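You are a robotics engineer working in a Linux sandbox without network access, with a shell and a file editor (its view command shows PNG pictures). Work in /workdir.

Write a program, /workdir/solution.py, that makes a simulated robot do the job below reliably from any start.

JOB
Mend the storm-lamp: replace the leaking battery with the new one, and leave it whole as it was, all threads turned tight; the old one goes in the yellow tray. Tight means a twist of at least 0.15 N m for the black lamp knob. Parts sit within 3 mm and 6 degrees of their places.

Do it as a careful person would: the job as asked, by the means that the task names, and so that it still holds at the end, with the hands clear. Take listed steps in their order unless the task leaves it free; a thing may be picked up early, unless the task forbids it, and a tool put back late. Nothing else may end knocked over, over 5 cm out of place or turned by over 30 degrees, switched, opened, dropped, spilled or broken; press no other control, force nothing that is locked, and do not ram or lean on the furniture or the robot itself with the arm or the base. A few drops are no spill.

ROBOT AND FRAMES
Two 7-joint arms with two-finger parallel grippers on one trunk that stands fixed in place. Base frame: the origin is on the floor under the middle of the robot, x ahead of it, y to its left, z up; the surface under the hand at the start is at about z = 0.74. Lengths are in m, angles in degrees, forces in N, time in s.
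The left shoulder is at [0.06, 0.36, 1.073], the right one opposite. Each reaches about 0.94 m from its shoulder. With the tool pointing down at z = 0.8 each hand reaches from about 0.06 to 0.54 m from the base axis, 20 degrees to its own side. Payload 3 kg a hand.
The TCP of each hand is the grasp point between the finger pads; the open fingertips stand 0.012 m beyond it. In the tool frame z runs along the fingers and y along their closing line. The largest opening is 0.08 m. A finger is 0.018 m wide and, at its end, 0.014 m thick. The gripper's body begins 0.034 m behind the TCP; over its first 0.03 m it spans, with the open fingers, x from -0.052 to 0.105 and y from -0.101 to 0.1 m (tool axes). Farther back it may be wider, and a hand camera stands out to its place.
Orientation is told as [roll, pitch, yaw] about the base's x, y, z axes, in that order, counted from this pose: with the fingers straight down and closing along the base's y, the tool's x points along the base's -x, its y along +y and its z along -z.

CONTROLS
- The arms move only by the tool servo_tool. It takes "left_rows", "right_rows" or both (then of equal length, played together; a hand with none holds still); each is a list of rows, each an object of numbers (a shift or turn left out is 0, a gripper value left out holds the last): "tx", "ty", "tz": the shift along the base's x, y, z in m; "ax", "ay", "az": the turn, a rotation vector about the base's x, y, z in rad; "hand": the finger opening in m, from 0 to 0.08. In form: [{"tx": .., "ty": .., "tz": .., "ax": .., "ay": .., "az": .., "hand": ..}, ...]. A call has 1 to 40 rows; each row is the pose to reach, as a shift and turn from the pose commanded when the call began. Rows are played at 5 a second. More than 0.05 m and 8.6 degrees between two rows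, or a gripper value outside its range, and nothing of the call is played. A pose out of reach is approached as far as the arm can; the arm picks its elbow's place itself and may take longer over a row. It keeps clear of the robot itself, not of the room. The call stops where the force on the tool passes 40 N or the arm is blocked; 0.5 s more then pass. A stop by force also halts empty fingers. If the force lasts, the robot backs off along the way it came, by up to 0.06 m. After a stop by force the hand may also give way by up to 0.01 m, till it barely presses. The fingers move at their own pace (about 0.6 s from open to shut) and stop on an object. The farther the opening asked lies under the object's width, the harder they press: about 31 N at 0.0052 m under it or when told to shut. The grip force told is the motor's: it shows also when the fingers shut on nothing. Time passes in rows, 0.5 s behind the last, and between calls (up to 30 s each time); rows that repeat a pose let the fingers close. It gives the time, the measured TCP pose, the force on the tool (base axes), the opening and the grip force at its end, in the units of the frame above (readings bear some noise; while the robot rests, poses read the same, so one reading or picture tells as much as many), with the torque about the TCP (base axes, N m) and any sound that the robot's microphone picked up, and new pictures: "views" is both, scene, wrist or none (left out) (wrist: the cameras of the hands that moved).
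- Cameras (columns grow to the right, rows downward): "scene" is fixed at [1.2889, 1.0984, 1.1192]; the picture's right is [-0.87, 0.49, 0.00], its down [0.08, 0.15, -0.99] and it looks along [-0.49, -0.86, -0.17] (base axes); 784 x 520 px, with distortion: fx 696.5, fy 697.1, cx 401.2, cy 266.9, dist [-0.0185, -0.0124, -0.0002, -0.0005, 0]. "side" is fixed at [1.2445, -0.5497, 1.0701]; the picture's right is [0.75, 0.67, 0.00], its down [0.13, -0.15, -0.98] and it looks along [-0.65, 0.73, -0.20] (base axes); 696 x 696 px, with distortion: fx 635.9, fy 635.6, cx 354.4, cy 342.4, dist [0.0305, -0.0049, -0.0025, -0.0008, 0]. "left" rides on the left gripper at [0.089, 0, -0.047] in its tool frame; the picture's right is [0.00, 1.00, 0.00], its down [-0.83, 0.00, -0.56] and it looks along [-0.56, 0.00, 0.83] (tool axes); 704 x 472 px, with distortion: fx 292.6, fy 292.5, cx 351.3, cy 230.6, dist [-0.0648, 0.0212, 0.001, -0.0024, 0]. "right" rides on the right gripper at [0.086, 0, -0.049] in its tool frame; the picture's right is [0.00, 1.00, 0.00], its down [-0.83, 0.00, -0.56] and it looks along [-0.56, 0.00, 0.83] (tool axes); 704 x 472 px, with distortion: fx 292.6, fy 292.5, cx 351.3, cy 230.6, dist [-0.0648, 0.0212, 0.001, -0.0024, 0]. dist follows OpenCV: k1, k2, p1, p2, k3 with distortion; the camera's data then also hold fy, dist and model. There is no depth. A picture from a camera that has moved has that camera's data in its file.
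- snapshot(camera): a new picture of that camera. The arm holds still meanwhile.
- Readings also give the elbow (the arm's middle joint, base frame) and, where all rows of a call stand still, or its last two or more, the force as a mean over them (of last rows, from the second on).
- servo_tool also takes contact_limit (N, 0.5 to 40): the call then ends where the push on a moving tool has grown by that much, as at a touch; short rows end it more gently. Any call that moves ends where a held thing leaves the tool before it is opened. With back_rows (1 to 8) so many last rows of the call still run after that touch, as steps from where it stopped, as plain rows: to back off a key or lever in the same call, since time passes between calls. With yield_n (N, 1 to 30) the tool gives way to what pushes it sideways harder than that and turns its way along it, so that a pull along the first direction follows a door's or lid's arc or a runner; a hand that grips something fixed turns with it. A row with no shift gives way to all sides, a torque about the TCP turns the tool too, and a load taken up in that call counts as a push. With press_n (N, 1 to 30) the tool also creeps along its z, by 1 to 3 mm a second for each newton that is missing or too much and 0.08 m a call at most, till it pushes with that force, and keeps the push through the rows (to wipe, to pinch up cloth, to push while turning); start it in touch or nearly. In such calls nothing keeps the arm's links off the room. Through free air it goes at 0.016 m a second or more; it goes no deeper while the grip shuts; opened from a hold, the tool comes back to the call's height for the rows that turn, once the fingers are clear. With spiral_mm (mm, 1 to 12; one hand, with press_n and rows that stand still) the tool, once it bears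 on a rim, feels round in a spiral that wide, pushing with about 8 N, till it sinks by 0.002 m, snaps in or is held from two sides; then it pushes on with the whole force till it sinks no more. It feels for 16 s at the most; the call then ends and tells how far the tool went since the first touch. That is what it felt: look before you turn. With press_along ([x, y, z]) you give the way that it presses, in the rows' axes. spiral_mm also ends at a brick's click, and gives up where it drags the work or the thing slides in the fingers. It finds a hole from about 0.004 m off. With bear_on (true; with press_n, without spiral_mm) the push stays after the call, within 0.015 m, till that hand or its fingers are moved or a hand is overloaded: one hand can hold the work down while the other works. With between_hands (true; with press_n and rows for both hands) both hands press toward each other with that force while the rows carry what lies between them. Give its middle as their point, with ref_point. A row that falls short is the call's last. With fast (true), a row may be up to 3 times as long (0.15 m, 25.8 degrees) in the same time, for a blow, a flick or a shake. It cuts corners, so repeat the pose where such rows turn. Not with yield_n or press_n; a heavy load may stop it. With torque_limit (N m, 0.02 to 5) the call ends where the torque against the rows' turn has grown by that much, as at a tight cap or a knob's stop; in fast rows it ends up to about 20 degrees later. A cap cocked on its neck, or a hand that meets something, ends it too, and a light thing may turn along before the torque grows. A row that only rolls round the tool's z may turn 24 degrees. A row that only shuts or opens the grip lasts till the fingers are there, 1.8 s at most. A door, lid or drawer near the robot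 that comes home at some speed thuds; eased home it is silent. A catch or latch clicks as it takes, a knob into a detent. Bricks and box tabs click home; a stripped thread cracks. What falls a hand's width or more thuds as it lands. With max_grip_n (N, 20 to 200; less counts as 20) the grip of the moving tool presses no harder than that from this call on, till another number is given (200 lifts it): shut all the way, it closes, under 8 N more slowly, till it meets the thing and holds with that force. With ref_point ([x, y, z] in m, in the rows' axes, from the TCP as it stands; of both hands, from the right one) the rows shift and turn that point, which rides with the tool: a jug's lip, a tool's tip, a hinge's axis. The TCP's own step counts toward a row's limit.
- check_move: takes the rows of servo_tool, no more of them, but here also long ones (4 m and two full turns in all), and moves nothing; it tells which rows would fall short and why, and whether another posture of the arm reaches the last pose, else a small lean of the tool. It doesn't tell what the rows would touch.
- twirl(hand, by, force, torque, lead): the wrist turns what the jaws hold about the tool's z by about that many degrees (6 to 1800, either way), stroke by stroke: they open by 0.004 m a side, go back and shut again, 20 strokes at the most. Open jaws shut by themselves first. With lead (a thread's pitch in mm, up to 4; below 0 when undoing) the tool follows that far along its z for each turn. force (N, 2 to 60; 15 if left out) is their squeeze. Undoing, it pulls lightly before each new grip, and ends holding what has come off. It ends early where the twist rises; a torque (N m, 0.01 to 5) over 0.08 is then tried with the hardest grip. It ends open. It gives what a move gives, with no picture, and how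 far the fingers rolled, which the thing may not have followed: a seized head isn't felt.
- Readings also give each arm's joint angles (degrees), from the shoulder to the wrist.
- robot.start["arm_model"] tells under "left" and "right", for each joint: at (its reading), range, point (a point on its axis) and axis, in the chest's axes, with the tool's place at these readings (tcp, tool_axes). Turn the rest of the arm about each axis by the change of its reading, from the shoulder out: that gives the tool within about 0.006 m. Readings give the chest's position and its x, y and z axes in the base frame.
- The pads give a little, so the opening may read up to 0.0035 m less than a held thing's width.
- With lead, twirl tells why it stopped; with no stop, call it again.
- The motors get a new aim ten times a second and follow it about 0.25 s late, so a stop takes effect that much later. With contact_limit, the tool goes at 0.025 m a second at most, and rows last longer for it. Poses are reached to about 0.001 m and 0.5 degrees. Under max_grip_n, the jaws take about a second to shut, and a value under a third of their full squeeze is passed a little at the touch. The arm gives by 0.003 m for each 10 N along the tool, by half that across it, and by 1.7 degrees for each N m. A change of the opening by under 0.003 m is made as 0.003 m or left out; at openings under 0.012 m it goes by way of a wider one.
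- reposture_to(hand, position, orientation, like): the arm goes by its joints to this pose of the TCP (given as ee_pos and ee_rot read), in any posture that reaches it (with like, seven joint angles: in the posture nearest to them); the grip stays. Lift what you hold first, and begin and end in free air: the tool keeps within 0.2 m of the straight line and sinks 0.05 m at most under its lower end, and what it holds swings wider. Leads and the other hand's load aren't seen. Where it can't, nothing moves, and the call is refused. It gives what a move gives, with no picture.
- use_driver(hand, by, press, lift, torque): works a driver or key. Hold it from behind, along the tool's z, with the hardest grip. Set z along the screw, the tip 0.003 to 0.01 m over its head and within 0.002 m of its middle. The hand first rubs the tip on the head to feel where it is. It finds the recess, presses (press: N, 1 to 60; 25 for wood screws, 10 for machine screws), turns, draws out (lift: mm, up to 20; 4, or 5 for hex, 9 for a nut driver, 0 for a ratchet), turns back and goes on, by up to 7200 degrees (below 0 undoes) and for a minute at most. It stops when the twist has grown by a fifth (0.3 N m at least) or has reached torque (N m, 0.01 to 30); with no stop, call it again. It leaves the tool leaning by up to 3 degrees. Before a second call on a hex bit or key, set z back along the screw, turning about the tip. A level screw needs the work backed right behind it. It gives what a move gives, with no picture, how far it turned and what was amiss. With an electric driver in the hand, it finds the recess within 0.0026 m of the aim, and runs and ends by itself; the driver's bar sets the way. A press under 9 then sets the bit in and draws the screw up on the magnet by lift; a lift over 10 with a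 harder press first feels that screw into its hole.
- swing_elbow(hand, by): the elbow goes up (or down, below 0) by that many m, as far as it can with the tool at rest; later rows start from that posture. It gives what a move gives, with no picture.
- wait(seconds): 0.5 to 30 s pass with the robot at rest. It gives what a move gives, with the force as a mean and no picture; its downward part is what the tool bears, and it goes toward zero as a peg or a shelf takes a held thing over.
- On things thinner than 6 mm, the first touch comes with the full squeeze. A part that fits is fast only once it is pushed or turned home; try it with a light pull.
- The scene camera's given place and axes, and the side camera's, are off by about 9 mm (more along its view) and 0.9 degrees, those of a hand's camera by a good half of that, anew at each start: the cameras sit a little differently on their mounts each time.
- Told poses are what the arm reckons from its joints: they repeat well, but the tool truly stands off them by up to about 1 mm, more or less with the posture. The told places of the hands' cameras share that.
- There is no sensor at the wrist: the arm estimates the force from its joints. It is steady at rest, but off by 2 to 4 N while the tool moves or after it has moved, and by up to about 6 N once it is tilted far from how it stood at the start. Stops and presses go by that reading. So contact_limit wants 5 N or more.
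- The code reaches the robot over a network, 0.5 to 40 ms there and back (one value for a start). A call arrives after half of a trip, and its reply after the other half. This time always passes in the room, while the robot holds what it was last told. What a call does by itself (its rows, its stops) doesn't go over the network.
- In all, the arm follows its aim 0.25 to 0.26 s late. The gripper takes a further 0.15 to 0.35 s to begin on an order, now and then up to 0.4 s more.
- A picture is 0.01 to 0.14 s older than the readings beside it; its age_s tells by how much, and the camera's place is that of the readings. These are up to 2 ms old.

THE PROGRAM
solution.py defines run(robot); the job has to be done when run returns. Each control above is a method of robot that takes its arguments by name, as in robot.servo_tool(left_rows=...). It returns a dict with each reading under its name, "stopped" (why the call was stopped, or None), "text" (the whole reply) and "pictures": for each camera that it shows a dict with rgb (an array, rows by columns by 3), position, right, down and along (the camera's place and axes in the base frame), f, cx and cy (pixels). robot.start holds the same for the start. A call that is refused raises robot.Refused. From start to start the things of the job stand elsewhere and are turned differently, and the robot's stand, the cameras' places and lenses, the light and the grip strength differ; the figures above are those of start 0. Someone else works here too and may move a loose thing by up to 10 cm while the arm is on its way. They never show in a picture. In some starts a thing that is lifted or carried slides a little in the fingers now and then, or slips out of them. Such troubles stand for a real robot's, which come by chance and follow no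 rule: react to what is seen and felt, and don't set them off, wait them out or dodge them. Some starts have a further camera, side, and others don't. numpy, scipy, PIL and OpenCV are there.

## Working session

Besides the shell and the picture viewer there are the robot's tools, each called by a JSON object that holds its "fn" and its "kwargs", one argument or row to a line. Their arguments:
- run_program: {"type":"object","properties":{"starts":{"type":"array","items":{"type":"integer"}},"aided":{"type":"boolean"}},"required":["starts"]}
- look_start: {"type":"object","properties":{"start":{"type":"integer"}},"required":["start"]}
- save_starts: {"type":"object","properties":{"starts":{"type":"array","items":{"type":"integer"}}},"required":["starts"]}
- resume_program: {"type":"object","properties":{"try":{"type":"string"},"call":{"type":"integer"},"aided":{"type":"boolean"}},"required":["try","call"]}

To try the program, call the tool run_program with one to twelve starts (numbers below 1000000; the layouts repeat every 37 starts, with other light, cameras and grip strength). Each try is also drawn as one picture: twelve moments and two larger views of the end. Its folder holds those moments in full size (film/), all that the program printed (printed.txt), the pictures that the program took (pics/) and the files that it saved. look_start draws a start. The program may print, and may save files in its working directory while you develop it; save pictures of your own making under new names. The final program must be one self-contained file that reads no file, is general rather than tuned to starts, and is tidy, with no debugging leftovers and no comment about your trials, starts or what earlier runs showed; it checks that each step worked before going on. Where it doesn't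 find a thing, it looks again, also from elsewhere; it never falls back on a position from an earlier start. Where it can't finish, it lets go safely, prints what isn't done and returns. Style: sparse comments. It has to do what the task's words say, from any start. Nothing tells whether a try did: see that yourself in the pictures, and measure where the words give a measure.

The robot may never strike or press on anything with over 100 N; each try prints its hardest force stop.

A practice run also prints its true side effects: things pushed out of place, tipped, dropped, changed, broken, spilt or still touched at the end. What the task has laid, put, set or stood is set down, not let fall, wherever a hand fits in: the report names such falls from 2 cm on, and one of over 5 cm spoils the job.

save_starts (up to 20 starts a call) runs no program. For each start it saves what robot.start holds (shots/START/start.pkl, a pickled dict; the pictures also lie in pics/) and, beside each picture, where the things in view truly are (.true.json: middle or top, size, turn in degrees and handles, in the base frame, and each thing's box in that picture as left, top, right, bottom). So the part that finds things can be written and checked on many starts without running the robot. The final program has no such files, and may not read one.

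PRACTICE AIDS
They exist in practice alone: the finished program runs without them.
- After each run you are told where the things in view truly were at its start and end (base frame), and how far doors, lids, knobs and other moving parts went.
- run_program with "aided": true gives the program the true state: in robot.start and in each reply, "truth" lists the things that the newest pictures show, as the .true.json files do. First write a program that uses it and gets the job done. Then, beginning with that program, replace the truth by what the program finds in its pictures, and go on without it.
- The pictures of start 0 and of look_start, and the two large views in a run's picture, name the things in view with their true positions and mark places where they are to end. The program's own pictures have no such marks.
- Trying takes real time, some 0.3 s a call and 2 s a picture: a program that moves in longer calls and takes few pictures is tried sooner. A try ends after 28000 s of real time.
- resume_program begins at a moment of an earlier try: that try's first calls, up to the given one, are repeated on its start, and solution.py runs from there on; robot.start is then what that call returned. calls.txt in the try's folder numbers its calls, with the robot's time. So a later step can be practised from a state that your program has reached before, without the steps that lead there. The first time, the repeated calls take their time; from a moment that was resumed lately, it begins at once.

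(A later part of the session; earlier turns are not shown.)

```bash
cd /workdir && cat src/30_arm.py src/40_vision.py
```

```text
# ---------------------------------------------------------------- arms

UPPER_ARM = np.array([0.0825, 0, 0.316])
FOREARM = np.array([-0.0825, 0, 0.384])
WRIST = np.array([-0.088, 0, 0.207])
LIMITS = np.array([[-164, 164], [-99, 99], [-164, 164], [28, 170], [-164, 164], [-33, 155], [-209, 119]], float)

FINGER_ROOM = 0.022
REST_ANGLE = 35

# Collision spheres (x, y, z, radius): on the upper arm, at the elbow, on the forearm, at the wrist, on the hand.
LINK_SPHERES = [np.array(s, float) for s in (
    [(0, 0, 0.2, 0.065), (0.03, 0, 0.26, 0.07)],
    [(0, -0.055, 0, 0.062), (0, 0.055, 0, 0.062), (-0.045, 0, 0.04, 0.07)],
    [(0, 0, -0.3, 0.065), (0, 0, -0.25, 0.063), (0, 0, -0.2, 0.056), (0, 0.03, -0.15, 0.054),
     (0, 0.055, -0.1, 0.054), (0, 0.07, -0.05, 0.056), (0, 0.073, 0, 0.06), (0, 0, 0, 0.058)],
    [(-0.045, 0, 0, 0.055), (-0.088, 0, -0.02, 0.055), (-0.088, 0, 0.04, 0.05), (-0.088, 0, 0.08, 0.058)])]
HAND_SPHERES = np.array(
    [(0, y, z, 0.028) for y in (-0.076, -0.04, 0, 0.04, 0.076) for z in (-0.06, -0.082)]
    + [(0.096, 0, -0.065, 0.019), (0.06, 0, -0.08, 0.012), (-0.038, 0, -0.063, 0.022), (-0.038, 0, -0.085, 0.022)])


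class Kinematics:
    def __init__(self, side, chest):
        left = side == "left"
        self.shoulder = np.asarray(chest) + [0.06, 0.36 if left else -0.36, 0]
        self.signs = np.array([-1, 1, -1, 1, -1, 1, -1.0]) if left else np.ones(7)
        self.mirror = np.array([1, -1 if left else 1, 1])

    def chain(self, q):
        """The links' orientations, and the places of elbow, wrist and TCP."""
        q = q * self.signs
        F = list(itertools.accumulate((rot(axis, q[..., i]) for i, axis in enumerate("zyzyzyz")), np.matmul))
        elbow = self.shoulder + F[2] @ UPPER_ARM
        wrist = elbow + F[3] @ FOREARM
        return F, elbow, wrist, wrist + F[5] @ WRIST

    def solve(self, T, step=5.0):
        """All postures that reach T, sampled along the last joint."""
        q7 = np.arange(LIMITS[6, 0] + 6, LIMITS[6, 1] - 5, step) * self.signs[6]
        R6 = T[:3, :3] @ rot("z", -q7)
        v = T[:3, 3] - R6 @ WRIST - self.shoulder
        bend = (np.sum(v * v, -1) - UPPER_ARM @ UPPER_ARM - FOREARM @ FOREARM) / (2 * norm(UPPER_ARM) * norm(FOREARM))
        q4 = np.degrees(np.arccos(np.clip(bend, -1, 1)) + np.arctan2(UPPER_ARM[0], UPPER_ARM[2])
                        - np.arctan2(FOREARM[0], FOREARM[2]))
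        v4 = FOREARM + rot("y", -q4) @ UPPER_ARM
        v6 = np.einsum("nji,nj->ni", R6, v)
        ratio = v4[:, 2] / np.hypot(v6[:, 0], v6[:, 2])
        found = []
        for branch in (1, -1):
            q6 = np.degrees(branch * np.arccos(np.clip(ratio, -1, 1)) - np.arctan2(v6[:, 0], v6[:, 2]))
            q6 = (q6 + 90) % 360 - 90
            v5 = np.einsum("nij,nj->ni", rot("y", q6), v6)
            q5 = wrap(np.degrees(np.arctan2(v4[:, 1], v4[:, 0]) - np.arctan2(v5[:, 1], v5[:, 0])))
            M = R6 @ rot("y", -q6) @ rot("z", -q5) @ rot("y", -q4)
            flip = np.where(M[:, 0, 2] >= 0, 1.0, -1.0)
            q1 = np.degrees(np.arctan2(flip * M[:, 1, 2], flip * M[:, 0, 2]))
            q2 = flip * np.degrees(np.arccos(np.clip(M[:, 2, 2], -1, 1)))
            q3 = np.degrees(np.arctan2(flip * M[:, 2, 1], -flip * M[:, 2, 0]))
            q = np.stack([q1, q2, q3, q4, q5, q6, q7], -1) * self.signs
            found.append(q[(bend < 1) & (abs(ratio) < 1) & (self.slack(q) > 5)])
        return np.concatenate(found)

    def follow(self, q, T):
        """Where the servo, which moves the joints as little as it can, takes postures q; and which get there."""
        for _ in range(3):
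            F, elbow, wrist, tcp = self.chain(q)
            axes = np.stack([F[i][..., 1 if i % 2 else 2] for i in range(7)], 1) * self.signs[:, None]
            pivots = np.stack([self.shoulder + 0 * tcp] * 3 + [elbow, wrist, wrist, tcp], 1)
            J = np.concatenate([np.cross(axes, tcp[:, None] - pivots), axes], -1)
            miss = np.hstack([T[:3, 3] - tcp, rotvec(T[:3, :3] @ F[6].swapaxes(1, 2))])
            q = q + np.degrees(J @ np.linalg.solve(J.swapaxes(1, 2) @ J + 1e-6 * np.eye(6), miss[..., None]))[..., 0]
        return q, norm(miss) < 0.002

    @staticmethod
    def slack(q):
        return np.minimum(q - LIMITS[:, 0], LIMITS[:, 1] - q).min(-1)

    def spheres(self, q):
        F, elbow, wrist, _ = self.chain(q)
        links = zip((self.shoulder, elbow, wrist, wrist), F[2:6], LINK_SPHERES)
        centres = [np.expand_dims(origin, -2) + (s[:, :3] * self.mirror) @ R.swapaxes(-1, -2) for origin, R, s in links]
        return np.concatenate(centres, -2), np.concatenate(LINK_SPHERES)[:, 3]


class Arm:
    LEAST_GAP = 0.004

    def __init__(self, robot, side, world):
        self.robot, self.side, self.world = robot, side, world
        self.kin = Kinematics(side, robot.start["chest position"])
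        self.outward = 1 if side == "left" else -1
        self.home = pose((self.kin.shoulder * [1, 1, 0] + rot("z", REST_ANGLE * self.outward) @ (0.35, 0, 1.22)), tool(0))
        self.ease = min(self.kin.solve(self.home), key=lambda q: abs(q[2]) + abs(q[4]))
        self.mount, self.doubt = np.eye(4), 0.006
        self.held, self.in_hand, self.held_width = None, None, 0.0
        self.touching = False
        self.read(robot.start)

    def read(self, reply):
        R = Rotation.from_euler("xyz", reply[self.side + "_ee_rot"], degrees=True).as_matrix() @ DOWN
        self.pose = pose(reply[self.side + "_ee_pos"], R)
        self.q = np.array(reply[self.side + "_joint angles"], float)
        self.opening = reply[self.side + "_opening"]
        self.force = np.array(reply[self.side + "_force"])
        self.torque = np.array(reply[self.side + "_wrist_torque"])
        if self.held:
            self.held.pose = self.pose @ self.in_hand
            if self.opening < 0.55 * self.held_width:
                body, self.held = self.held, None
                body.pose = upright(*body.xy, heading(body.pose))
                raise Trouble(f"the {body.name} slipped out of the fingers", body)
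        return reply["stopped"]

    # ---- clearance

    def hand_spheres(self, opening=None, load=True):
        half = (self.opening if opening is None else opening) / 2
        fingers = [(0, side * (half + y), z, r) for side in (1, -1)
                   for y, z, r in ((0.007, 0.002, 0.011), (0.012, -0.018, 0.016))]
        spheres = np.vstack([HAND_SPHERES, fingers])
        if self.held and load:
            skin = apply(self.in_hand, self.held.shape.skin)
            spheres = np.vstack([spheres, np.column_stack([skin, np.full(len(skin), 0.003)])])
        return spheres

    def distance(self, points, skip=()):
        """Distance to the things, and to the room that the other arm takes up at rest."""
        out, aside, z = np.moveaxis((points * self.kin.mirror - self.kin.shoulder * [1, -1, 0] * self.kin.mirror)
                                    @ rot("z", REST_ANGLE), -1, 0)
        other = extrude(-aside - 0.13, np.minimum(out - 0.13, np.maximum(out - 0.47, 1.17 - z)))
        return np.minimum(other, self.world.distance(points, (*skip, self.held.name) if self.held else skip))

    def hand_gap(self, T, skip=(), opening=None):
        """The hand's clearance at T; at work, with things to skip, it need only stay off the table."""
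        spheres = self.hand_spheres(opening, load=not skip)
        centres = apply(T, spheres[:, :3])
        if np.min(centres[:, 2] - spheres[:, 3]) < TABLE + 0.002:
            return 0.0
        return np.min(self.distance(centres, skip) - spheres[:, 3])

    def link_gap(self, q):
        centres, radii = self.kin.spheres(q)
        return np.min(self.distance(centres) - radii, -1) - 0.005

    def risk(self, q, hand_gap, least=LEAST_GAP):
        """How poor postures q are: near things, near a joint's limit or with a low elbow."""
        gap = np.minimum(self.link_gap(q), hand_gap)
        slack = self.kin.slack(q)
        cost = (np.exp(-np.maximum(gap, -0.05) / 0.012) + 0.6 * np.exp(-np.maximum(slack, 0) / 7)
                + 6 * np.maximum(1.3 - self.kin.chain(q)[1][..., 2], 0) ** 2)
        return np.where((gap > least) & (slack > 4), cost, np.inf)

    def rate(self, line, skip=(), opening=None, step=5.0):
        """The postures at line[0], and for each its worst risk as the servo runs along the line."""
        start = q = self.kin.solve(line[0], step)
        if not len(q) or not len(self.kin.solve(line[-1], step)) or self.hand_gap(line[-1], skip, opening) < self.LEAST_GAP:
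            return q[:0], np.zeros(0)
        worst = self.risk(q, self.hand_gap(line[0], opening=opening))
        for A, B in zip(line, line[1:]):
            for T in between(A, B, 0.05, 30):
                fine = np.isfinite(worst)
                start, q, worst = start[fine], q[fine], worst[fine]
                if len(q):
                    q, reached = self.kin.follow(q, T)
                    worst = np.maximum(worst, np.where(reached, self.risk(q, self.hand_gap(T, skip, opening)), np.inf))
        fine = np.isfinite(worst)
        return start[fine], worst[fine]

    def cost(self, line, skip=(), opening=None):
        return self.rate(line, skip, opening, 10.0)[1].min(initial=np.inf)

    # ---- moves through free air

    def corridors(self, goal):
        """Candidate tool paths to the goal, the plainest first."""
        start, shortest = self.pose, wrap(heading(goal) - heading(self.pose))
        top = max(start[2, 3], goal[2, 3])
        across = unit(np.cross(UP, goal[:3, 3] - start[:3, 3] + 1e-6))
        detours = itertools.product((0, 0.03, 0.07, 0.12, 0.18, 0.25, 0.32), (0, 0.05, 0.12), (0, 0.12, -0.12))
        for extra, rise, pull, swerve in sorted((0.3 * (d[0] + 1.5 * d[1] + abs(d[2])), *d) for d in detours):
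            if rise and top + rise > 1.25:
                continue
            a, b = (shifted(T, (top + rise - T[2, 3]) * UP + swerve * across
                            + pull * unit((self.kin.shoulder - T[:3, 3]) * [1, 1, 0])) for T in (start, goal))
            for turn in (turn for turn in shortest + np.array([0, 360, -360]) if abs(turn) < 420):
                yield between(start, a, 0.035, 12) + between(a, b, 0.035, 12, turn) + between(b, goal, 0.035, 12), extra

    def thread(self, path, ends, end_risk, least):
        """The cheapest run of postures along a tool path that ends in one of the given postures."""
        gaps = []
        for T in path[:-1]:
            gaps.append(self.hand_gap(T))
            if gaps[-1] <= least:
                return np.inf, None
        layers, total, worst = [(self.q[None], None)], np.zeros(1), np.zeros(1)
        for i, T in enumerate(path):
            last = i == len(path) - 1
            q = ends if last else self.kin.solve(T)
            if not len(q):
                return np.inf, None
            risk = end_risk if last else self.risk(q, gaps[i], least)
            before = layers[-1][0]
            jump = (np.abs(q[:, None] - before) * [0.15, 1, 0.15, 1, 0.7, 1, 1]).max(-1)
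            jump += 200 * norm(self.kin.chain(q)[1][:, None] - self.kin.chain(before)[1])
            cost = total + np.where(jump < 45, (jump / 60) ** 2, np.inf)
            link = cost.argmin(1)
            total, worst = cost.min(1) + risk * (12 if last else 1), np.maximum(worst[link], risk)
            if not np.isfinite(total).any():
                return np.inf, None
            layers.append((q, link))
        index = total.argmin()
        score, postures = worst[index], []
        for q, link in layers[:0:-1]:
            postures.insert(0, q[index])
            index = link[index]
        return score, postures

    def swing(self, goal):
        """For a straight move of the joints: its clearance, and whether the tool keeps near a straight way too."""
        t = np.linspace(0, 1, 3 + int(np.abs(goal - self.q).max() / 2))[:, None]
        q = self.q + t * (goal - self.q)
        F, _, _, tcp = self.kin.chain(q)
        spheres = self.hand_spheres()
        centres = tcp[:, None] + spheres[:, :3] @ F[6].swapaxes(1, 2)
        sway = norm(F[6][:, 2] - (F[6][0, 2] + t * (F[6][-1, 2] - F[6][0, 2]))).max()
        stray = norm(tcp - (tcp[0] + t * (tcp[-1] - tcp[0]))).max()
        return (min(np.min(self.distance(centres) - spheres[:, 3]), self.link_gap(q).min()),
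                stray < 0.04 and (sway < 0.1 or not self.held))

    def unwind(self):
        """Leave a posture from which no corridor leads on, by the joints alone, for a plain one high up."""
        places = (self.home[:3, 3], np.r_[self.pose[:2, 3], 1.1], (0.6, 0.1 * self.outward, 1.15))
        goals = np.vstack([self.kin.solve(pose(p, tool(yaw)), 30) for p in places for yaw in range(0, 360, 60)])
        goals = goals[self.risk(goals, 1.0) < 0.3]
        goal = max(goals, key=lambda q: min(self.swing(q)[0], 0.03) - 1e-5 * norm(q - self.q))
        if self.swing(goal)[0] > self.LEAST_GAP:
            for q in np.linspace(self.q, goal, 2 + int(np.abs(goal - self.q).max() / 25))[1:]:
                F, _, _, tcp = self.kin.chain(q)
                self.reposture(pose(tcp, F[6]), q)

    def route(self, goal, ends, end_risk):
        """The best run of poses and postures to the goal with their clearances, if there is one."""
        gap_now = min(self.hand_gap(self.pose), self.link_gap(self.q))
        good = max(end_risk.min(), np.exp(-max(gap_now, 0) / 0.012)) + 0.12
        best, route = np.inf, None
        for tried, (path, extra) in enumerate(self.corridors(goal)):
            score, postures = self.thread(path, ends, end_risk, min(self.LEAST_GAP, gap_now - 0.003))
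            if score + extra < best:
                gaps = [min(self.hand_gap(T), self.link_gap(q)) for T, q in zip(path, postures)]
                best, route = score + extra, (path, postures, [gap_now] + gaps)
            if best < good + extra + 0.005 * tried:
                break
        return route

    def travel(self, line, skip=(), opening=None):
        """Go to line[0], in a posture from which the servo can run along the rest of the line."""
        ends, end_risk = self.rate(line, skip, opening)
        if not len(ends):
            raise Trouble(f"the {self.side} arm can't reach {line[-1][:3, 3].round(2)}")
        route = self.route(line[0], ends, end_risk)
        if route is None:
            self.unwind()
            route = self.route(line[0], ends, end_risk)
        if route is None:
            raise Trouble(f"the {self.side} arm finds no clear way to {line[0][:3, 3].round(2)}")
        path, postures, gaps = route
        done = 0
        while done < len(path):
            for reach in range(len(path), done, -1):
                gap, straight = self.swing(postures[reach - 1])
                if straight and gap > min(0.035, min(gaps[done:reach + 1]) - 0.004):
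                    break
            self.reposture(path[reach - 1], postures[reach - 1])
            done = reach

    def reposture(self, T, q):
        angles = Rotation.from_matrix(T[:3, :3] @ DOWN).as_euler("xyz", degrees=True)
< truncated lines 280-330 >
.../ min(170, 38 * step)))
        for _ in range(calls):
            angles = np.linspace(0, degrees / calls, 1 + int(np.ceil(abs(degrees) / calls / step)))[1:].tolist()
            stopped = self.servo([{"az": a * np.pi / 180} for a in angles], **options)
            if stopped:
                return stopped
        return None

    def set_fingers(self, opening, **options):
        self.servo([{"hand": float(np.clip(opening, 0, 0.08))}] * 2, **options)

    def grasp(self, width, force=200):
        """Shut the fingers; tell whether they hold something of that width."""
        self.held_width = width
        self.set_fingers(0, max_grip_n=force)
        return abs(self.opening - width) < 0.004

    def hold(self, body, grip):
        self.held, self.in_hand = body, inverse(grip)

    def release(self):
        self.held = None
        self.set_fingers(self.opening + FINGER_ROOM)

    def back_off(self):
        """Open the empty hand and raise it over the things on the table."""
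        self.set_fingers(max(self.opening, self.held_width + FINGER_ROOM))
        self.rise_to(TABLE + ROD_TOP + 0.03)

    def look(self):
        return View(self.robot.snapshot(camera=self.side)["pictures"][self.side], self)

# ---------------------------------------------------------------- vision

def ramp(value, low, high):
    return np.clip((value - low) / (high - low), 0, 1)


def likeness(rgb, colour, light):
    """How well colours fit a thing's colour, from 0 to 1; light is the table's brightness."""
    r, g, b = np.moveaxis(rgb, -1, 0)
    total = r + g + b + 0.04
    hue = (g - b) / np.maximum(r - b, 1e-3)
    if colour == "red":
        return ramp((r - g) / total, 0.09, 0.16) * ramp(hue, 0.36, 0.24)
    if colour == "blue":
        return ramp((b - r) / total, 0.1, 0.2)
    if colour == "yellow":
        return ramp((g - b) / total, 0.14, 0.22) * ramp(hue, 0.58, 0.68)
    if colour == "wood":
        return ramp((r - b) / total, 0.09, 0.14) * ramp((r - b) / total, 0.36, 0.3) * ramp(hue, 0.4, 0.5)
    if colour == "dark":
        return ramp(total / (3 * light), 0.62, 0.45) * ramp(np.ptp(rgb, axis=-1) / total, 0.2, 0.12)
    return np.ones_like(r)


MOUNT_SPREAD = np.array([0.004, 0.004, 0.009, 0.008, 0.008, 0.008])
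FINGER = [ConvexHull(p).equations for p in (
    block(0.009, 0.007, -0.009, 0.012, y=0.007),
    np.vstack([block(0.009, 0.005, -0.009, -0.004, y=0.011), block(0.011, 0.009, -0.04, -0.034, y=0.024)]))]


class View:
    """A picture from a hand's camera."""

    def __init__(self, picture, arm):
        self.arm, self.tool, self.opening = arm, arm.pose, arm.opening
        self.rgb = cv2.GaussianBlur(np.asarray(picture["rgb"], np.float32) / 255, (0, 0), 0.6)
        self.told = pose(picture["position"], rotmat(rotvec(np.array([picture[k] for k in ("right", "down", "along")]).T)))
        self.focal = np.array([picture["f"], picture.get("fy", picture["f"])])
        self.centre = np.array([picture["cx"], picture["cy"]])
        self.lens = picture.get("dist", [0] * 5)
        self.light = np.percentile(self.rgb[::8, ::8].mean(-1), 75)

    @property
    def camera(self):
        return self.told @ self.arm.mount

    def project(self, points):
        """Pixels of the points, and which of them lie in the picture."""
        c = apply(inverse(self.camera), points)
        x, y = np.moveaxis(np.clip(c[..., :2] / np.maximum(c[..., 2:], 1e-6), -2, 2), -1, 0)
        k1, k2, p1, p2, k3 = self.lens
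        r2 = x * x + y * y
        gain = 1 + r2 * (k1 + r2 * (k2 + r2 * k3))
        uv = np.stack([x * gain + 2 * p1 * x * y + p2 * (r2 + 2 * x * x),
                       y * gain + 2 * p2 * x * y + p1 * (r2 + 2 * y * y)], -1) * self.focal + self.centre
        size = np.array(self.rgb.shape[1::-1])
        return uv, (c[..., 2] > 0.02) & (r2 < 2.6) & np.all((uv > 4) & (uv < size - 5), -1)

    def sample(self, uv, image=None):
        image = self.rgb if image is None else image
        return cv2.remap(image, uv.astype(np.float32), None, cv2.INTER_LINEAR, borderMode=cv2.BORDER_REPLICATE)

    def clear(self, points, bodies, own=None):
        """Which points neither the fingers nor the bodies hide."""
        eye = self.camera[:3, 3]
        hidden = np.zeros(points.shape[:-1], bool)
        in_tool, eye_in_tool = apply(inverse(self.tool), points), apply(inverse(self.tool), eye)
        for side, planes in itertools.product((1, -1), FINGER):
            p, e = (v * [1, side, 1] - [0, self.opening / 2, 0] for v in (in_tool, eye_in_tool))
            hidden |= blocked(planes, p, e, self.arm.doubt)
        for body in bodies:
            if body is not own or body.name != "globe":
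                for planes in body.shape.planes:
                    hidden |= blocked(planes, body.local(points), body.local(eye), -0.0004 if body is own else 0.0007)
        return ~hidden

    def unobstructed(self, plane, scene):
        """For a level grid: where the line of sight runs down to the table without meeting anything known."""
        eye, coarse = self.camera[:3, 3], plane[1::3, 1::3]
        ends = eye + (coarse - eye) * (eye[2] - TABLE) / np.maximum(eye[2] - coarse[..., 2:], 0.01)
        clear = np.pad(self.clear(ends, scene).repeat(3, 0).repeat(3, 1), (0, 1), mode="edge")
        return clear[:plane.shape[0], :plane.shape[1]] & self.project(plane)[1]

    def flatten(self, plane, colour, scene):
        """The picture, or its likeness to a colour, laid on a level grid; and where that is in plain sight."""
        image = 0.3 * likeness(self.rgb, colour, self.light) if colour else self.rgb
        blur = 0.5 * norm(plane[1, 0] - plane[0, 0]) * self.focal[0] / max(self.camera[2, 3] - plane[0, 0, 2], 0.08)
        flat = self.sample(self.project(plane)[0], cv2.GaussianBlur(image.astype(np.float32), (0, 0), blur))
        return np.atleast_3d(flat), self.unobstructed(plane, scene)

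    def edges(self, body, others, reach):
        """For the body's visible edge points: their place, and the picture's edges within reach pixels across them."""
        eye = self.camera[:3, 3]
        points, along, inner = body.shape.outline(body.local(eye), 5 * norm(eye - body.pose[:3, 3]) / self.focal[0])
        points, along, inner = apply(body.pose, points), along @ body.pose[:3, :3].T, apply(body.pose, inner)
        uv, inside = self.project(points)
        keep = inside & self.clear(points, [body] + others, body)
        if not keep.any():
            return None
        points, along, inner, uv = points[keep], along[keep], inner[keep], uv[keep]
        tangent = unit(self.project(points + 1e-4 * along)[0] - uv)
        normal = tangent[:, ::-1] * [1, -1]
        normal *= np.sign(np.sum(normal * (uv - self.project(points + 0.02 * (inner - points))[0]), -1) + 1e-12)[:, None]
        steps = np.arange(-reach - 4, reach + 5)
        line = uv[:, None] + steps[:, None] * normal[:, None]
        colours = np.mean([self.sample(line + k * tangent[:, None]) for k in (-1.6, 0, 1.6)], 0)
        slope = norm(colours[:, 2:] - colours[:, :-2]) / 2
        before, here, after = slope[:, 2:-4], slope[:, 3:-3], slope[:, 4:-2]
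        place = steps[4:-4] + 0.5 * (before - after) / np.minimum(before - 2 * here + after, -1e-6)
        fits = likeness(colours, body.shape.colour, self.light)[:, 1:-7]
        fits[norm(body.local(points)[:, :2]) < body.shape.core] = 1
        weight = ((here > before) & (here >= after)) * here ** 2 / (here ** 2 + 0.02 ** 2) * (0.25 + 0.75 * fits)
        c = apply(inverse(self.camera), points)
        pull = np.column_stack([normal, -np.sum(normal * c[:, :2], -1) / c[:, 2]]) * self.focal[0] / c[:, 2:]
        return points, c, pull, np.clip(place, -reach - 1, reach + 1), weight


def twist(vector, about=np.zeros(3)):
    R = rotmat(vector[3:])
    return pose(about - R @ about + vector[:3], R)


def fit(bodies, views, scene, freedom, reach=14, axes=np.eye(3), calibrate=False):
    """Move the bodies as one till their edges lie on those in the views; tell how many points match, and their share.

    freedom: how far they may shift (m) along the axes and turn (degrees) about them.
    calibrate: also correct the mount of the views' camera.
    """
    arm = views[0].arm
    spread = np.r_[freedom[:3], np.radians(freedom[3:]), MOUNT_SPREAD * calibrate]
    total = np.r_[np.zeros(6), arm.mount[:3, 3], rotvec(arm.mount[:3, :3])] / np.where(spread > 0, spread, np.inf)
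    scene = [b for b in scene if b.name not in [own.name for own in bodies]] + bodies
    match = np.zeros(0)
    for span in sorted({reach, max(reach * 2 // 3, 3), max(reach // 3, 3), 3}, reverse=True) + [2]:
        middle = apply(bodies[0].pose, bodies[0].shape.height / 2 * UP)
        rows = []
        for view, body in itertools.product(views, bodies):
            found = view.edges(body, [b for b in scene if b is not body], span)
            if found:
                points, c, pull, place, weight = found
                world_pull = pull @ view.camera[:3, :3].T
                rows.append((np.hstack([world_pull @ axes, np.cross(points - middle, world_pull) @ axes,
                                        -pull, -np.cross(c, pull)]) * spread, place, weight))
        if not rows:
            return 0.0, 0.0
        J, place, weight = (np.vstack(column) for column in zip(*rows))
        step = np.zeros(12)
        for width in np.geomspace(max(span / 2, 1), max(span / 4, 0.8), 8):
            vote = weight * np.exp(-0.5 * ((place - (J @ step)[:, None]) / width) ** 2)
            match = vote.sum(1)
            aim = (vote * place).sum(1) / np.maximum(match, 1e-9)
            trust = match / (match + 0.25) / (1.5 + 0.5 * width) ** 2
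            step = np.linalg.solve(J.T @ (J * trust[:, None]) + np.eye(12), J.T @ (trust * aim) - total)
        total += step
        move = step * spread
        for body in bodies:
            body.pose = twist(np.r_[axes @ move[:3], axes @ move[3:6]], middle) @ body.pose
        arm.mount = arm.mount @ twist(move[6:])
    match = np.minimum(match / 0.6, 1)
    return match.sum(), match.mean()


def candidates(name, rest, views, scene, area, cell, count):
    """Likely poses in an area of a thing that lies as rest, from its level edges and red spots in flattened views."""
    shape = SHAPES[name]
    pad = int(norm(apply(rest, shape.corners)[:, :2]).max() / cell) + 2
    grid = level_grid(area[0] - pad * cell, area[1] + pad * cell, cell, 0)
    points, along, levels = shape.level_edges(rest, 1.5 * cell)
    template = []
    for z in np.unique(levels):
        field = 0
        for view in views:
            flat, seen = view.flatten(grid + z * UP, shape.colour, scene)
            slope = np.gradient(flat, axis=0) + 1j * np.gradient(flat, axis=1)
            field = field + seen * (slope ** 2).sum(-1) / ((abs(slope) ** 2).sum(-1) + 0.025 ** 2)
        field = ndimage.gaussian_filter(field, 0.8)
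        template += [(p, -field * (t[0] - 1j * t[1]) ** 2, 2) for p, t in zip(points[levels == z], along[levels == z])]
    for p in apply(rest, np.reshape(shape.spots, (-1, 3))):
        reds = [view.flatten(grid + p[2] * UP, "red", scene) for view in views]
        template.append((p, 20 * ndimage.gaussian_filter(sum(flat[..., 0] * seen for flat, seen in reds), 0.8), 0))
    yaws = np.arange(0, 360 if shape.spots or shape.rims else 180, np.clip(90 * cell / shape.radius, 3, 12))
    yaws = [0] if shape.rims and abs(rest[2, 2]) > 0.99 else yaws
    scores = np.zeros((len(yaws), grid.shape[0] - 2 * pad, grid.shape[1] - 2 * pad))
    for (score, yaw), (p, field, folds) in itertools.product(zip(scores, yaws), template):
        i, j = pad + np.round((rot("z", yaw) @ p)[:2] / cell).astype(int)
        score += (field[i:i + score.shape[0], j:j + score.shape[1]] * np.exp(-1j * folds * np.radians(yaw))).real
    peaks = np.argwhere((scores == ndimage.maximum_filter(scores, 5, mode=("wrap", "nearest", "nearest"))) & (scores > 0))
    peaks = peaks[np.argsort(-scores[tuple(peaks.T)])[:count]]
    return [pose(grid[i + pad, j + pad], rot("z", yaws[k])) @ rest for k, i, j in peaks]


VOLTAGE_PRINT = [[(-3.8, -4.3), (-3.8, 4.1), (-8.5, -2), (-2.3, -2)], [(2, 4.1), (5, -4.3), (8.2, 4.1)]]


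def print_match(battery, view):
    """How well the "4 V" on a battery's top matches, if it reads along the battery's x."""
    cell = 0.0005
    top = apply(battery.pose, level_grid((-0.013, -0.009), (0.013, 0.009), cell, battery.shape.height))
    uv, inside = view.project(top)
    if not np.all(inside & view.clear(top, [battery], battery)):
        return 0.0
    strokes = np.zeros((43, 27), np.float32)
    for line in VOLTAGE_PRINT:
        cv2.polylines(strokes, [np.round(np.array(line)[:, ::-1] / 1000 / cell + [13, 21]).astype(np.int32)], False, 1, 2)
    strokes = cv2.GaussianBlur(strokes, (0, 0), 1.3)
    return cv2.matchTemplate(view.sample(uv)[..., 0].copy(), strokes, cv2.TM_CCOEFF_NORMED).max()


def plainness(view, scene):
    """For each pixel, whether it has the colour of the bare table."""
    grid = level_grid((0.5, -0.5), (1.0, 0.5), 0.01, TABLE)
    usual = np.median(view.sample(view.project(grid)[0])[view.unobstructed(grid, scene)], 0)
    relative = cv2.GaussianBlur(view.rgb, (0, 0), 1) / usual
    level = relative.mean(-1)
    return ((np.ptp(relative, axis=-1) < 0.17 * level + 0.03) & (level > 0.42)).astype(np.uint8)


def map_table(world, views):
    """Find where the table is bare, and carve out the heaps of whatever else lies on it."""
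    scene = list(world.bodies.values())
    grid = level_grid(world.LOW, world.HIGH, world.CELL, TABLE)
    masks = [plainness(view, scene) for view in views]

    def votes(z, grow):
        seen = np.array([view.unobstructed(grid + z * UP, scene) for view in views])
        plain = [view.sample(view.project(grid + z * UP)[0], cv2.erode(mask, np.ones((grow, grow), np.uint8)))
                 for view, mask in zip(views, masks)]
        return seen.sum(0), (seen * plain).sum(0)

    seen, plain = votes(0, 1)
    patches = ndimage.label(ndimage.binary_opening((plain >= 2) & (plain >= 0.6 * seen), iterations=2))[0]
    bare = patches == np.argmax(np.bincount(patches.ravel())[1:]) + 1
    top = cv2.fillConvexPoly(np.zeros(bare.shape, np.uint8), cv2.convexHull(np.argwhere(bare)[:, ::-1].astype(np.int32)), 1)
    known = np.min([body.distance(grid) for body in scene], 0) < 0.02
    layers = [ndimage.binary_erosion(top, iterations=2) & (seen >= 2) & (plain <= 0.2 * seen) & ~known]
    for z in np.arange(1, 30) * world.CELL:
        seen, plain = votes(z, 3) if layers[-1].any() else (0, 0)
        layers.append(ndimage.binary_opening(layers[-1] & (seen >= 1) & (plain == 0)))
    world.room = (ndimage.distance_transform_edt(bare) - 0.5) * world.CELL
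    world.inland = ndimage.distance_transform_edt(top) * world.CELL
    world.heaps = (ndimage.distance_transform_edt(~np.stack(layers, -1)) - 1) * world.CELL if layers[1].any() else None
    world.floor = TABLE
```

```bash
cd /workdir && sed -n 262,335p src/30_arm.py; cat src/50_scene.py
```

```text
        route = self.route(line[0], ends, end_risk)
        if route is None:
            self.unwind()
            route = self.route(line[0], ends, end_risk)
        if route is None:
            raise Trouble(f"the {self.side} arm finds no clear way to {line[0][:3, 3].round(2)}")
        path, postures, gaps = route
        done = 0
        while done < len(path):
            for reach in range(len(path), done, -1):
                gap, straight = self.swing(postures[reach - 1])
                if straight and gap > min(0.035, min(gaps[done:reach + 1]) - 0.004):
                    break
            self.reposture(path[reach - 1], postures[reach - 1])
            done = reach

    def reposture(self, T, q):
        angles = Rotation.from_matrix(T[:3, :3] @ DOWN).as_euler("xyz", degrees=True)
        try:
            stopped = self.read(self.robot.reposture_to(hand=self.side, position=T[:3, 3].tolist(),
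                                                        orientation=angles.tolist(), like=q.tolist()))
        except self.robot.Refused:
            stopped = self.glide(T)
        if apart(self.pose, T) > 0.012:
            raise Trouble(f"the {self.side} arm was held up on its way ({stopped})")

    def rest(self):
        if apart(self.pose, self.home) > 0.02:
            self.travel([self.home])
        if np.abs(self.q - self.ease).max() > 20:
            self.reposture(self.home, self.ease)

    def eased(self, T):
        """T, or T leaning away from the shoulder if the arm is much more at ease so."""
        axis = unit(np.cross(T[:3, 3] - self.kin.shoulder, UP))
        options = {lean: pose(T[:3, 3], rotmat(np.radians(lean) * axis) @ T[:3, :3]) for lean in (0, 8, 16, 30)}
        return options[min(options, key=lambda lean: lean / 50 + self.cost([options[lean]]))]

    # ---- straight moves

    def servo(self, rows, **options):
        try:
            return self.read(self.robot.servo_tool(**{self.side + "_rows": rows}, **options))
        except self.robot.Refused as refusal:
            raise Trouble(f"a move was refused ({refusal})") from refusal

    def glide(self, target, step=0.025, **options):
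        rows = [np.r_[T[:3, 3] - self.pose[:3, 3], rotvec(T[:3, :3] @ self.pose[:3, :3].T)]
                for T in between(self.pose, target, max(step, apart(self.pose, target) / 39), 8)]
        return self.servo([dict(zip(("tx", "ty", "tz", "ax", "ay", "az"), row.tolist())) for row in rows], **options)

    def feel_way(self, target, step=0.005, limit=8):
        """Go straight to the target unless something is in the way; tell whether it got there."""
        for _ in range(3):
            start, way, before = self.pose, unit(target[:3, 3] - self.pose[:3, 3]), self.force
            stopped = self.glide(target, step, contact_limit=limit)
            self.touching = bool(stopped) and (before - self.force) @ way > limit / 2
            if self.touching or apart(self.pose, target) < 0.002 or apart(start, self.pose) < 0.001:
                break
        return apart(self.pose, target) < 0.002

    def rise_to(self, z):
        if self.pose[2, 3] < z - 0.002:
            self.feel_way(raised(self.pose, z - self.pose[2, 3]), limit=12)

    def roll(self, degrees, step=20, **options):
        """Turn about the vertical; tell why it stopped, if it did."""
        step = step if abs(lean_of(self.pose)) < 3 else min(step, 8)
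        calls = int(np.ceil(abs(degrees) / min(170, 38 * step)))
        for _ in range(calls):
            angles = np.linspace(0, degrees / calls, 1 + int(np.ceil(abs(degrees) / calls / step)))[1:].tolist()
            stopped = self.servo([{"az": a * np.pi / 180} for a in angles], **options)
            if stopped:
                return stopped


# ---------------------------------------------------------------- keeping track of things

FIXED = (0, 0, 0, 0, 0, 0)
SLIDING = (0.01, 0.01, 0, 0, 0, 0)
TURNING = (0.01, 0.01, 0, 0, 0, 5)
ROCKING = (0.01, 0.01, 0.004, 8, 8, 5)
LOW_FLOORS = (("base", 0.028), ("base", 0.035), ("board", 0.008), ("tray", TRAY_FLOOR))
TABLE_AREA = np.array([(0.3, -0.7), (1.15, 0.7)])
# Places, yaws and leans from which a hand sees its half of the table.
SURVEYS = [[((0.66, 0.1, 1.17), -20, 5), ((0.7, 0.42, 1.17), -40, 15), ((0.42, 0.44, 1.2), 0, 0)],
           [((0.5, 0.12, 1.2), 20, 0), ((0.72, 0.25, 1.15), -70, 10), ((0.55, 0.5, 1.2), 30, 10)]]


def around(point, reach):
    return point + [[-reach], [reach]]


class Scene(World):
    """The world as the hands' cameras find it. The stack tells what sits on the lamp's base, and where."""

    def __init__(self, robot):
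        super().__init__()
        self.arms = [Arm(robot, side, self) for side in ("left", "right")]
        self.stack = dict(SEATS)

    def use(self, arm):
        """Let one arm work and the other rest."""
        if arm is not self.arm:
            self.arm.rest()
            self.arm = arm
        return arm

    def closest(self, name):
        return min(self.arms, key=lambda arm: norm(arm.kin.shoulder[:2] - self.bodies[name].xy))

    @property
    def lamp(self):
        return [self.bodies[name] for name in ("base", *self.stack)]

    def group(self, body):
        """The thing with all that moves along with it."""
        return self.lamp if body.name in ("base", *self.stack) else [body]

    def restack(self):
        for name, seat in self.stack.items():
            self.bodies[name].pose = self.bodies["base"].pose @ seat

    def stack_up(self, body):
        self.stack[body.name] = inverse(self.bodies["base"].pose) @ body.pose

    # ---- in given pictures

    def best_fit(self, group, starts, views, reach, least):
        """Fit the group from each start (its first body's pose, a freedom, a weight); keep the best if it is good."""
        scene = self.others(*[body.name for body in group])
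        found = []
        for T, freedom, weight in starts:
            copies = [Body(body.name, T @ inverse(group[0].pose) @ body.pose) for body in group]
            count, share = fit(copies, views, scene, freedom, reach)
            found.append((count * share * weight, share, copies))
        score, share, copies = max(found, key=lambda f: f[0], default=(0, 0, None))
        if score < 8 or share < least:
            return False
        for body, copy in zip(group, copies):
            body.pose = copy.pose
        return True

    def locate(self, body, views, area=None):
        """Find a thing in an area, or about where it was; of the lamp, all that is on its base."""
        known, group = area is None, self.group(body)
        first, key = group[0], max(group, key=lambda b: (b.shape.radius > 0.04, b.pose[2, 3]))
        seat, stands = inverse(first.pose) @ key.pose, tilt(first.pose) < 45
        rest = upright(0, 0, heading(first.pose)) @ seat if stands else first.pose
        cell = np.clip(key.shape.radius / 10, 0.002 if known else 0.004, 0.008)
        found = candidates(key.name, shifted(rest, -rest[:3, 3] * [1, 1, 0]), views, self.others(*[b.name for b in group]),
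                           around(body.xy, 0.13) if known else area, cell, 1 if body.name == "leaflet" else 3)
        poses = [T @ inverse(seat) for T in found]
        freedom = SLIDING if group[-1].shape.rims and stands else TURNING
        starts = [(T, freedom, 1) for T in poses]
        if known:
            poses.append(first.pose)
            starts.append((first.pose, SLIDING if group[-1].name == "pocket" else freedom, 1.15))
        if first.name == "new battery" and stands and "board" in self.bodies:
            rocked = [pose((0, 0, 0.005), rot(axis, by)) for axis in "xy" for by in (15, -15)]
            for T in poses:
                if self.bodies["board"].distance(T[:3, 3]) < 0.03:
                    T = upright(*T[:2, 3], heading(T))
                    starts += [(raised(T, 0.008), TURNING, 1)] + [(T @ R, ROCKING, 0.85) for R in rocked]
        faint = len(views) > 2 or first.name == "globe"
        return self.best_fit(group, starts, views, 14 if known else 8, 0.3 if faint else 0.42)

    def locate_fallen(self, body, views, area):
        """Find a loose thing in an area however it lies: on the table, on something low, or on its seat."""
        floors = [(0, area, self.others(body.name))]
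        floors += [(z, around(self.bodies[name].xy, 0.05), []) for name, z in LOW_FLOORS
                   if name in self.bodies and np.all((self.bodies[name].xy > area[0]) & (self.bodies[name].xy < area[1]))]
        cell = np.clip(body.shape.radius / 10, 0.002 if np.ptp(area, axis=0).max() < 0.5 else 0.004, 0.008)
        seat = self.bodies["base"].pose @ self.seat(body.name)
        poses = [(T, 1) for rest in body.shape.rests for z, where, scene in floors
                 for T in candidates(body.name, raised(rest, TABLE + z), views, scene, where, cell, 3)] + [(seat, 1.15)]
        starts = [start for T, weight in poses for start in ((T, TURNING, weight), (T, ROCKING, 0.85 * weight))]
        if not self.best_fit([body], starts, views, 12, 0.3):
            return False
        middle = apply(body.pose, body.shape.height / 2 * UP)
        rocked = [twist(np.r_[0, 0, 0, 0.3 * axis], middle) @ body.pose for axis in circle(6)]
        self.best_fit([body], [(body.pose, FIXED, 1)] + [(T, ROCKING, 0.85) for T in rocked], views, 12, 0.3)
        shift, angle = (0.02, 20) if body.name in SEATS else (0.004, 8)
        if apart(body.pose, seat) < shift and tilt(body.pose) < angle:
            self.stack_up(body)
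        if body.name == "new battery":
            self.read_print(body, views)
        return True

    def seat(self, name):
        """Where a loose part rests on the base; the knob, before it is screwed on."""
        if name in SEATS:
            return raised(SEATS[name], THREAD if name == "knob" else 0)
        return self.stack.get("pocket", POCKET)

    def confirm(self, body, view):
        """Whether a thing still stands where it was last seen."""
        group = self.group(body)
        return self.best_fit(group, [(group[0].pose, (0.001, 0.001, 0, 0, 0, 0), 1)], [view], 8, 0.28)

    def discover(self, name, views):
        """Look for a thing anywhere on the table, and keep it if it is there."""
        fresh = {name: pose(), **(self.stack if name == "base" else {})}
        self.bodies.update({n: Body(n, upright(0, 0) @ seat) for n, seat in fresh.items()})
        if self.locate(self.bodies[name], views, TABLE_AREA):
            return True
        for n in fresh:
            del self.bodies[n]
        return False

    def check_hold(self, arm, view):
        """See how the held thing sits in the fingers; tell how far it has slid down."""
        body, across = arm.held, arm.pose[:3, 1]
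        axes = np.column_stack([np.cross(across, UP), across, UP])
        found = []
        for slide in (0, 0.007, 0.014, 0.021, 0.028):
            copy = Body(body.name, raised(body.pose, -slide))
            count, share = fit([copy], [view], self.others(body.name), (0.003, 0.0007, 0.003, 0.7, 3, 0), 14, axes)
            found.append((share * np.sqrt(count) * (0.85 if slide else 1), share, copy.pose))
        _, share, T = max(found, key=lambda f: f[0])
        if share < 0.4:
            return 0.0
        slide, body.pose, arm.in_hand = body.pose[2, 3] - T[2, 3], T, inverse(arm.pose) @ T
        return slide

    def read_print(self, battery, views):
        """Turn a battery's frame so that the print is on its top and reads along x, as it does outward in the pocket."""
        middle = pose(battery.shape.height / 2 * UP)
        flips = [battery.pose @ middle @ pose(R=R) @ inverse(middle) for R in (np.eye(3), *(rot(a, 180) for a in "zxy"))]
        scores = [max(print_match(Body(battery.name, T), view) for view in views) for T in flips]
        if max(scores) > 0.6:
            battery.pose = flips[np.argmax(scores)]
        elif len(views) > 1 and max(scores) < 0.45 and tilt(battery.pose) < 45:
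            battery.pose = flips[2]

    def find_pocket(self, view):
        """Find on which side of the rod the old battery stands."""
        base, battery = self.bodies["base"], Body("old battery", self.bodies["base"].pose)
        scores = {}
        for yaw in range(0, 360, 6):
            battery.pose = base.pose @ turned(pose(), yaw) @ POCKET
            found = view.edges(battery, self.others(), 2)
            scores[yaw] = np.minimum(found[4].sum(1), 1).sum() if found else 0
        likely = sorted(scores, key=scores.get)[-6:]
        if not self.best_fit([battery], [(base.pose @ turned(pose(), yaw) @ POCKET, (0.001, 0.001, 0, 0, 0, 3), 1)
                                         for yaw in likely], [view], 5, 0.42):
            return False
        for name in ("pocket", "old battery"):
            self.bodies[name] = Body(name, battery.pose)
            self.stack[name] = turned(pose(), heading(battery.pose) - heading(base.pose)) @ POCKET
        self.restack()
        return True

    def knob_lift(self, view):
        """Find the lamp anew, and tell how far the knob stands over its seat."""
        knob = self.bodies["knob"]
        if not self.locate(knob, [view]):
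            raise Trouble("the lamp is not under the hand")
        fit([knob], [view], self.others(), (0, 0, 0.004, 0, 0, 0), 8)
        self.stack_up(knob)
        return self.stack["knob"][2, 3] - SEATS["knob"][2, 3]

    def lamp_rise(self, view, lift):
        """How far the lamp has come along with a lift of the hand."""
        found = []
        for z in (0, lift):
            copies = [Body(body.name, raised(body.pose, z)) for body in self.lamp]
            found.append((fit(copies, [view], self.others(), (0.001, 0.001, 0.003, 0, 0, 0), 6), copies[0].pose[2, 3]))
        return max(found)[1] - TABLE

    # ---- with new pictures

    def survey(self, places):
        """Pictures of the whole table."""
        views = []
        for arm in [self.arm] if self.arm.held else sorted(self.arms, key=lambda arm: arm is not self.arm):
            for (x, y, z), yaw, lean in places:
                self.use(arm).travel([pose((x, y * arm.outward, z), tool(yaw * arm.outward, lean))])
                views.append(arm.look())
        return views

    def find(self, name, views):
        """Find a thing for the first time, if need be in further pictures, which are added to the views."""
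        if not self.discover(name, views):
            views += self.survey(SURVEYS[1])
            if not self.discover(name, views):
                raise Trouble(f"the {name} is not to be seen")

    def look_around(self, point):
        """Pictures of a point on the table from up to three sides."""
        arm, views = self.arm, []
        for side in (0, 120, 240):
            options = [pose(np.r_[point, TABLE + height] + 0.08 * rot("z", side)[:, 0], tool(yaw, 25))
                       for yaw in range(0, 360, 45) for height in (0.2, 0.3)]
            costs = [arm.cost([T]) + T[2, 3] + abs(wrap(heading(T) - side)) / 400 for T in options]
            if np.isfinite(min(costs)):
                arm.travel([options[np.argmin(costs)]])
                views.append(arm.look())
        return views

    def search(self, body):
        """Find a thing that is not where it was: near there, or else anywhere on the table."""
        arm = self.arm
        locate = self.locate_fallen if len(body.shape.rests) > 1 and body.name not in self.stack else self.locate
        for places in (None, *SURVEYS):
            if places is None or locate(body, self.survey(places), TABLE_AREA):
                self.use(arm if arm.held or places is None else self.closest(body.name))
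                views = self.look_around(body.xy)
                if views and locate(body, views, around(body.xy, 0.2)):
                    self.use(arm)
                    return
        raise Trouble(f"the {body.name} is not to be seen")

    def track(self, body, view):
        """Bring a thing's pose up to date; tell how far it had moved, or infinity if the hand left to find it."""
        before = body.pose
        if self.locate(body, [view]):
            return apart(before, body.pose)
        self.arm.rise_to(max(TABLE + 0.13, self.arm.pose[2, 3] + 0.03))
        self.search(body)
        return np.inf
```

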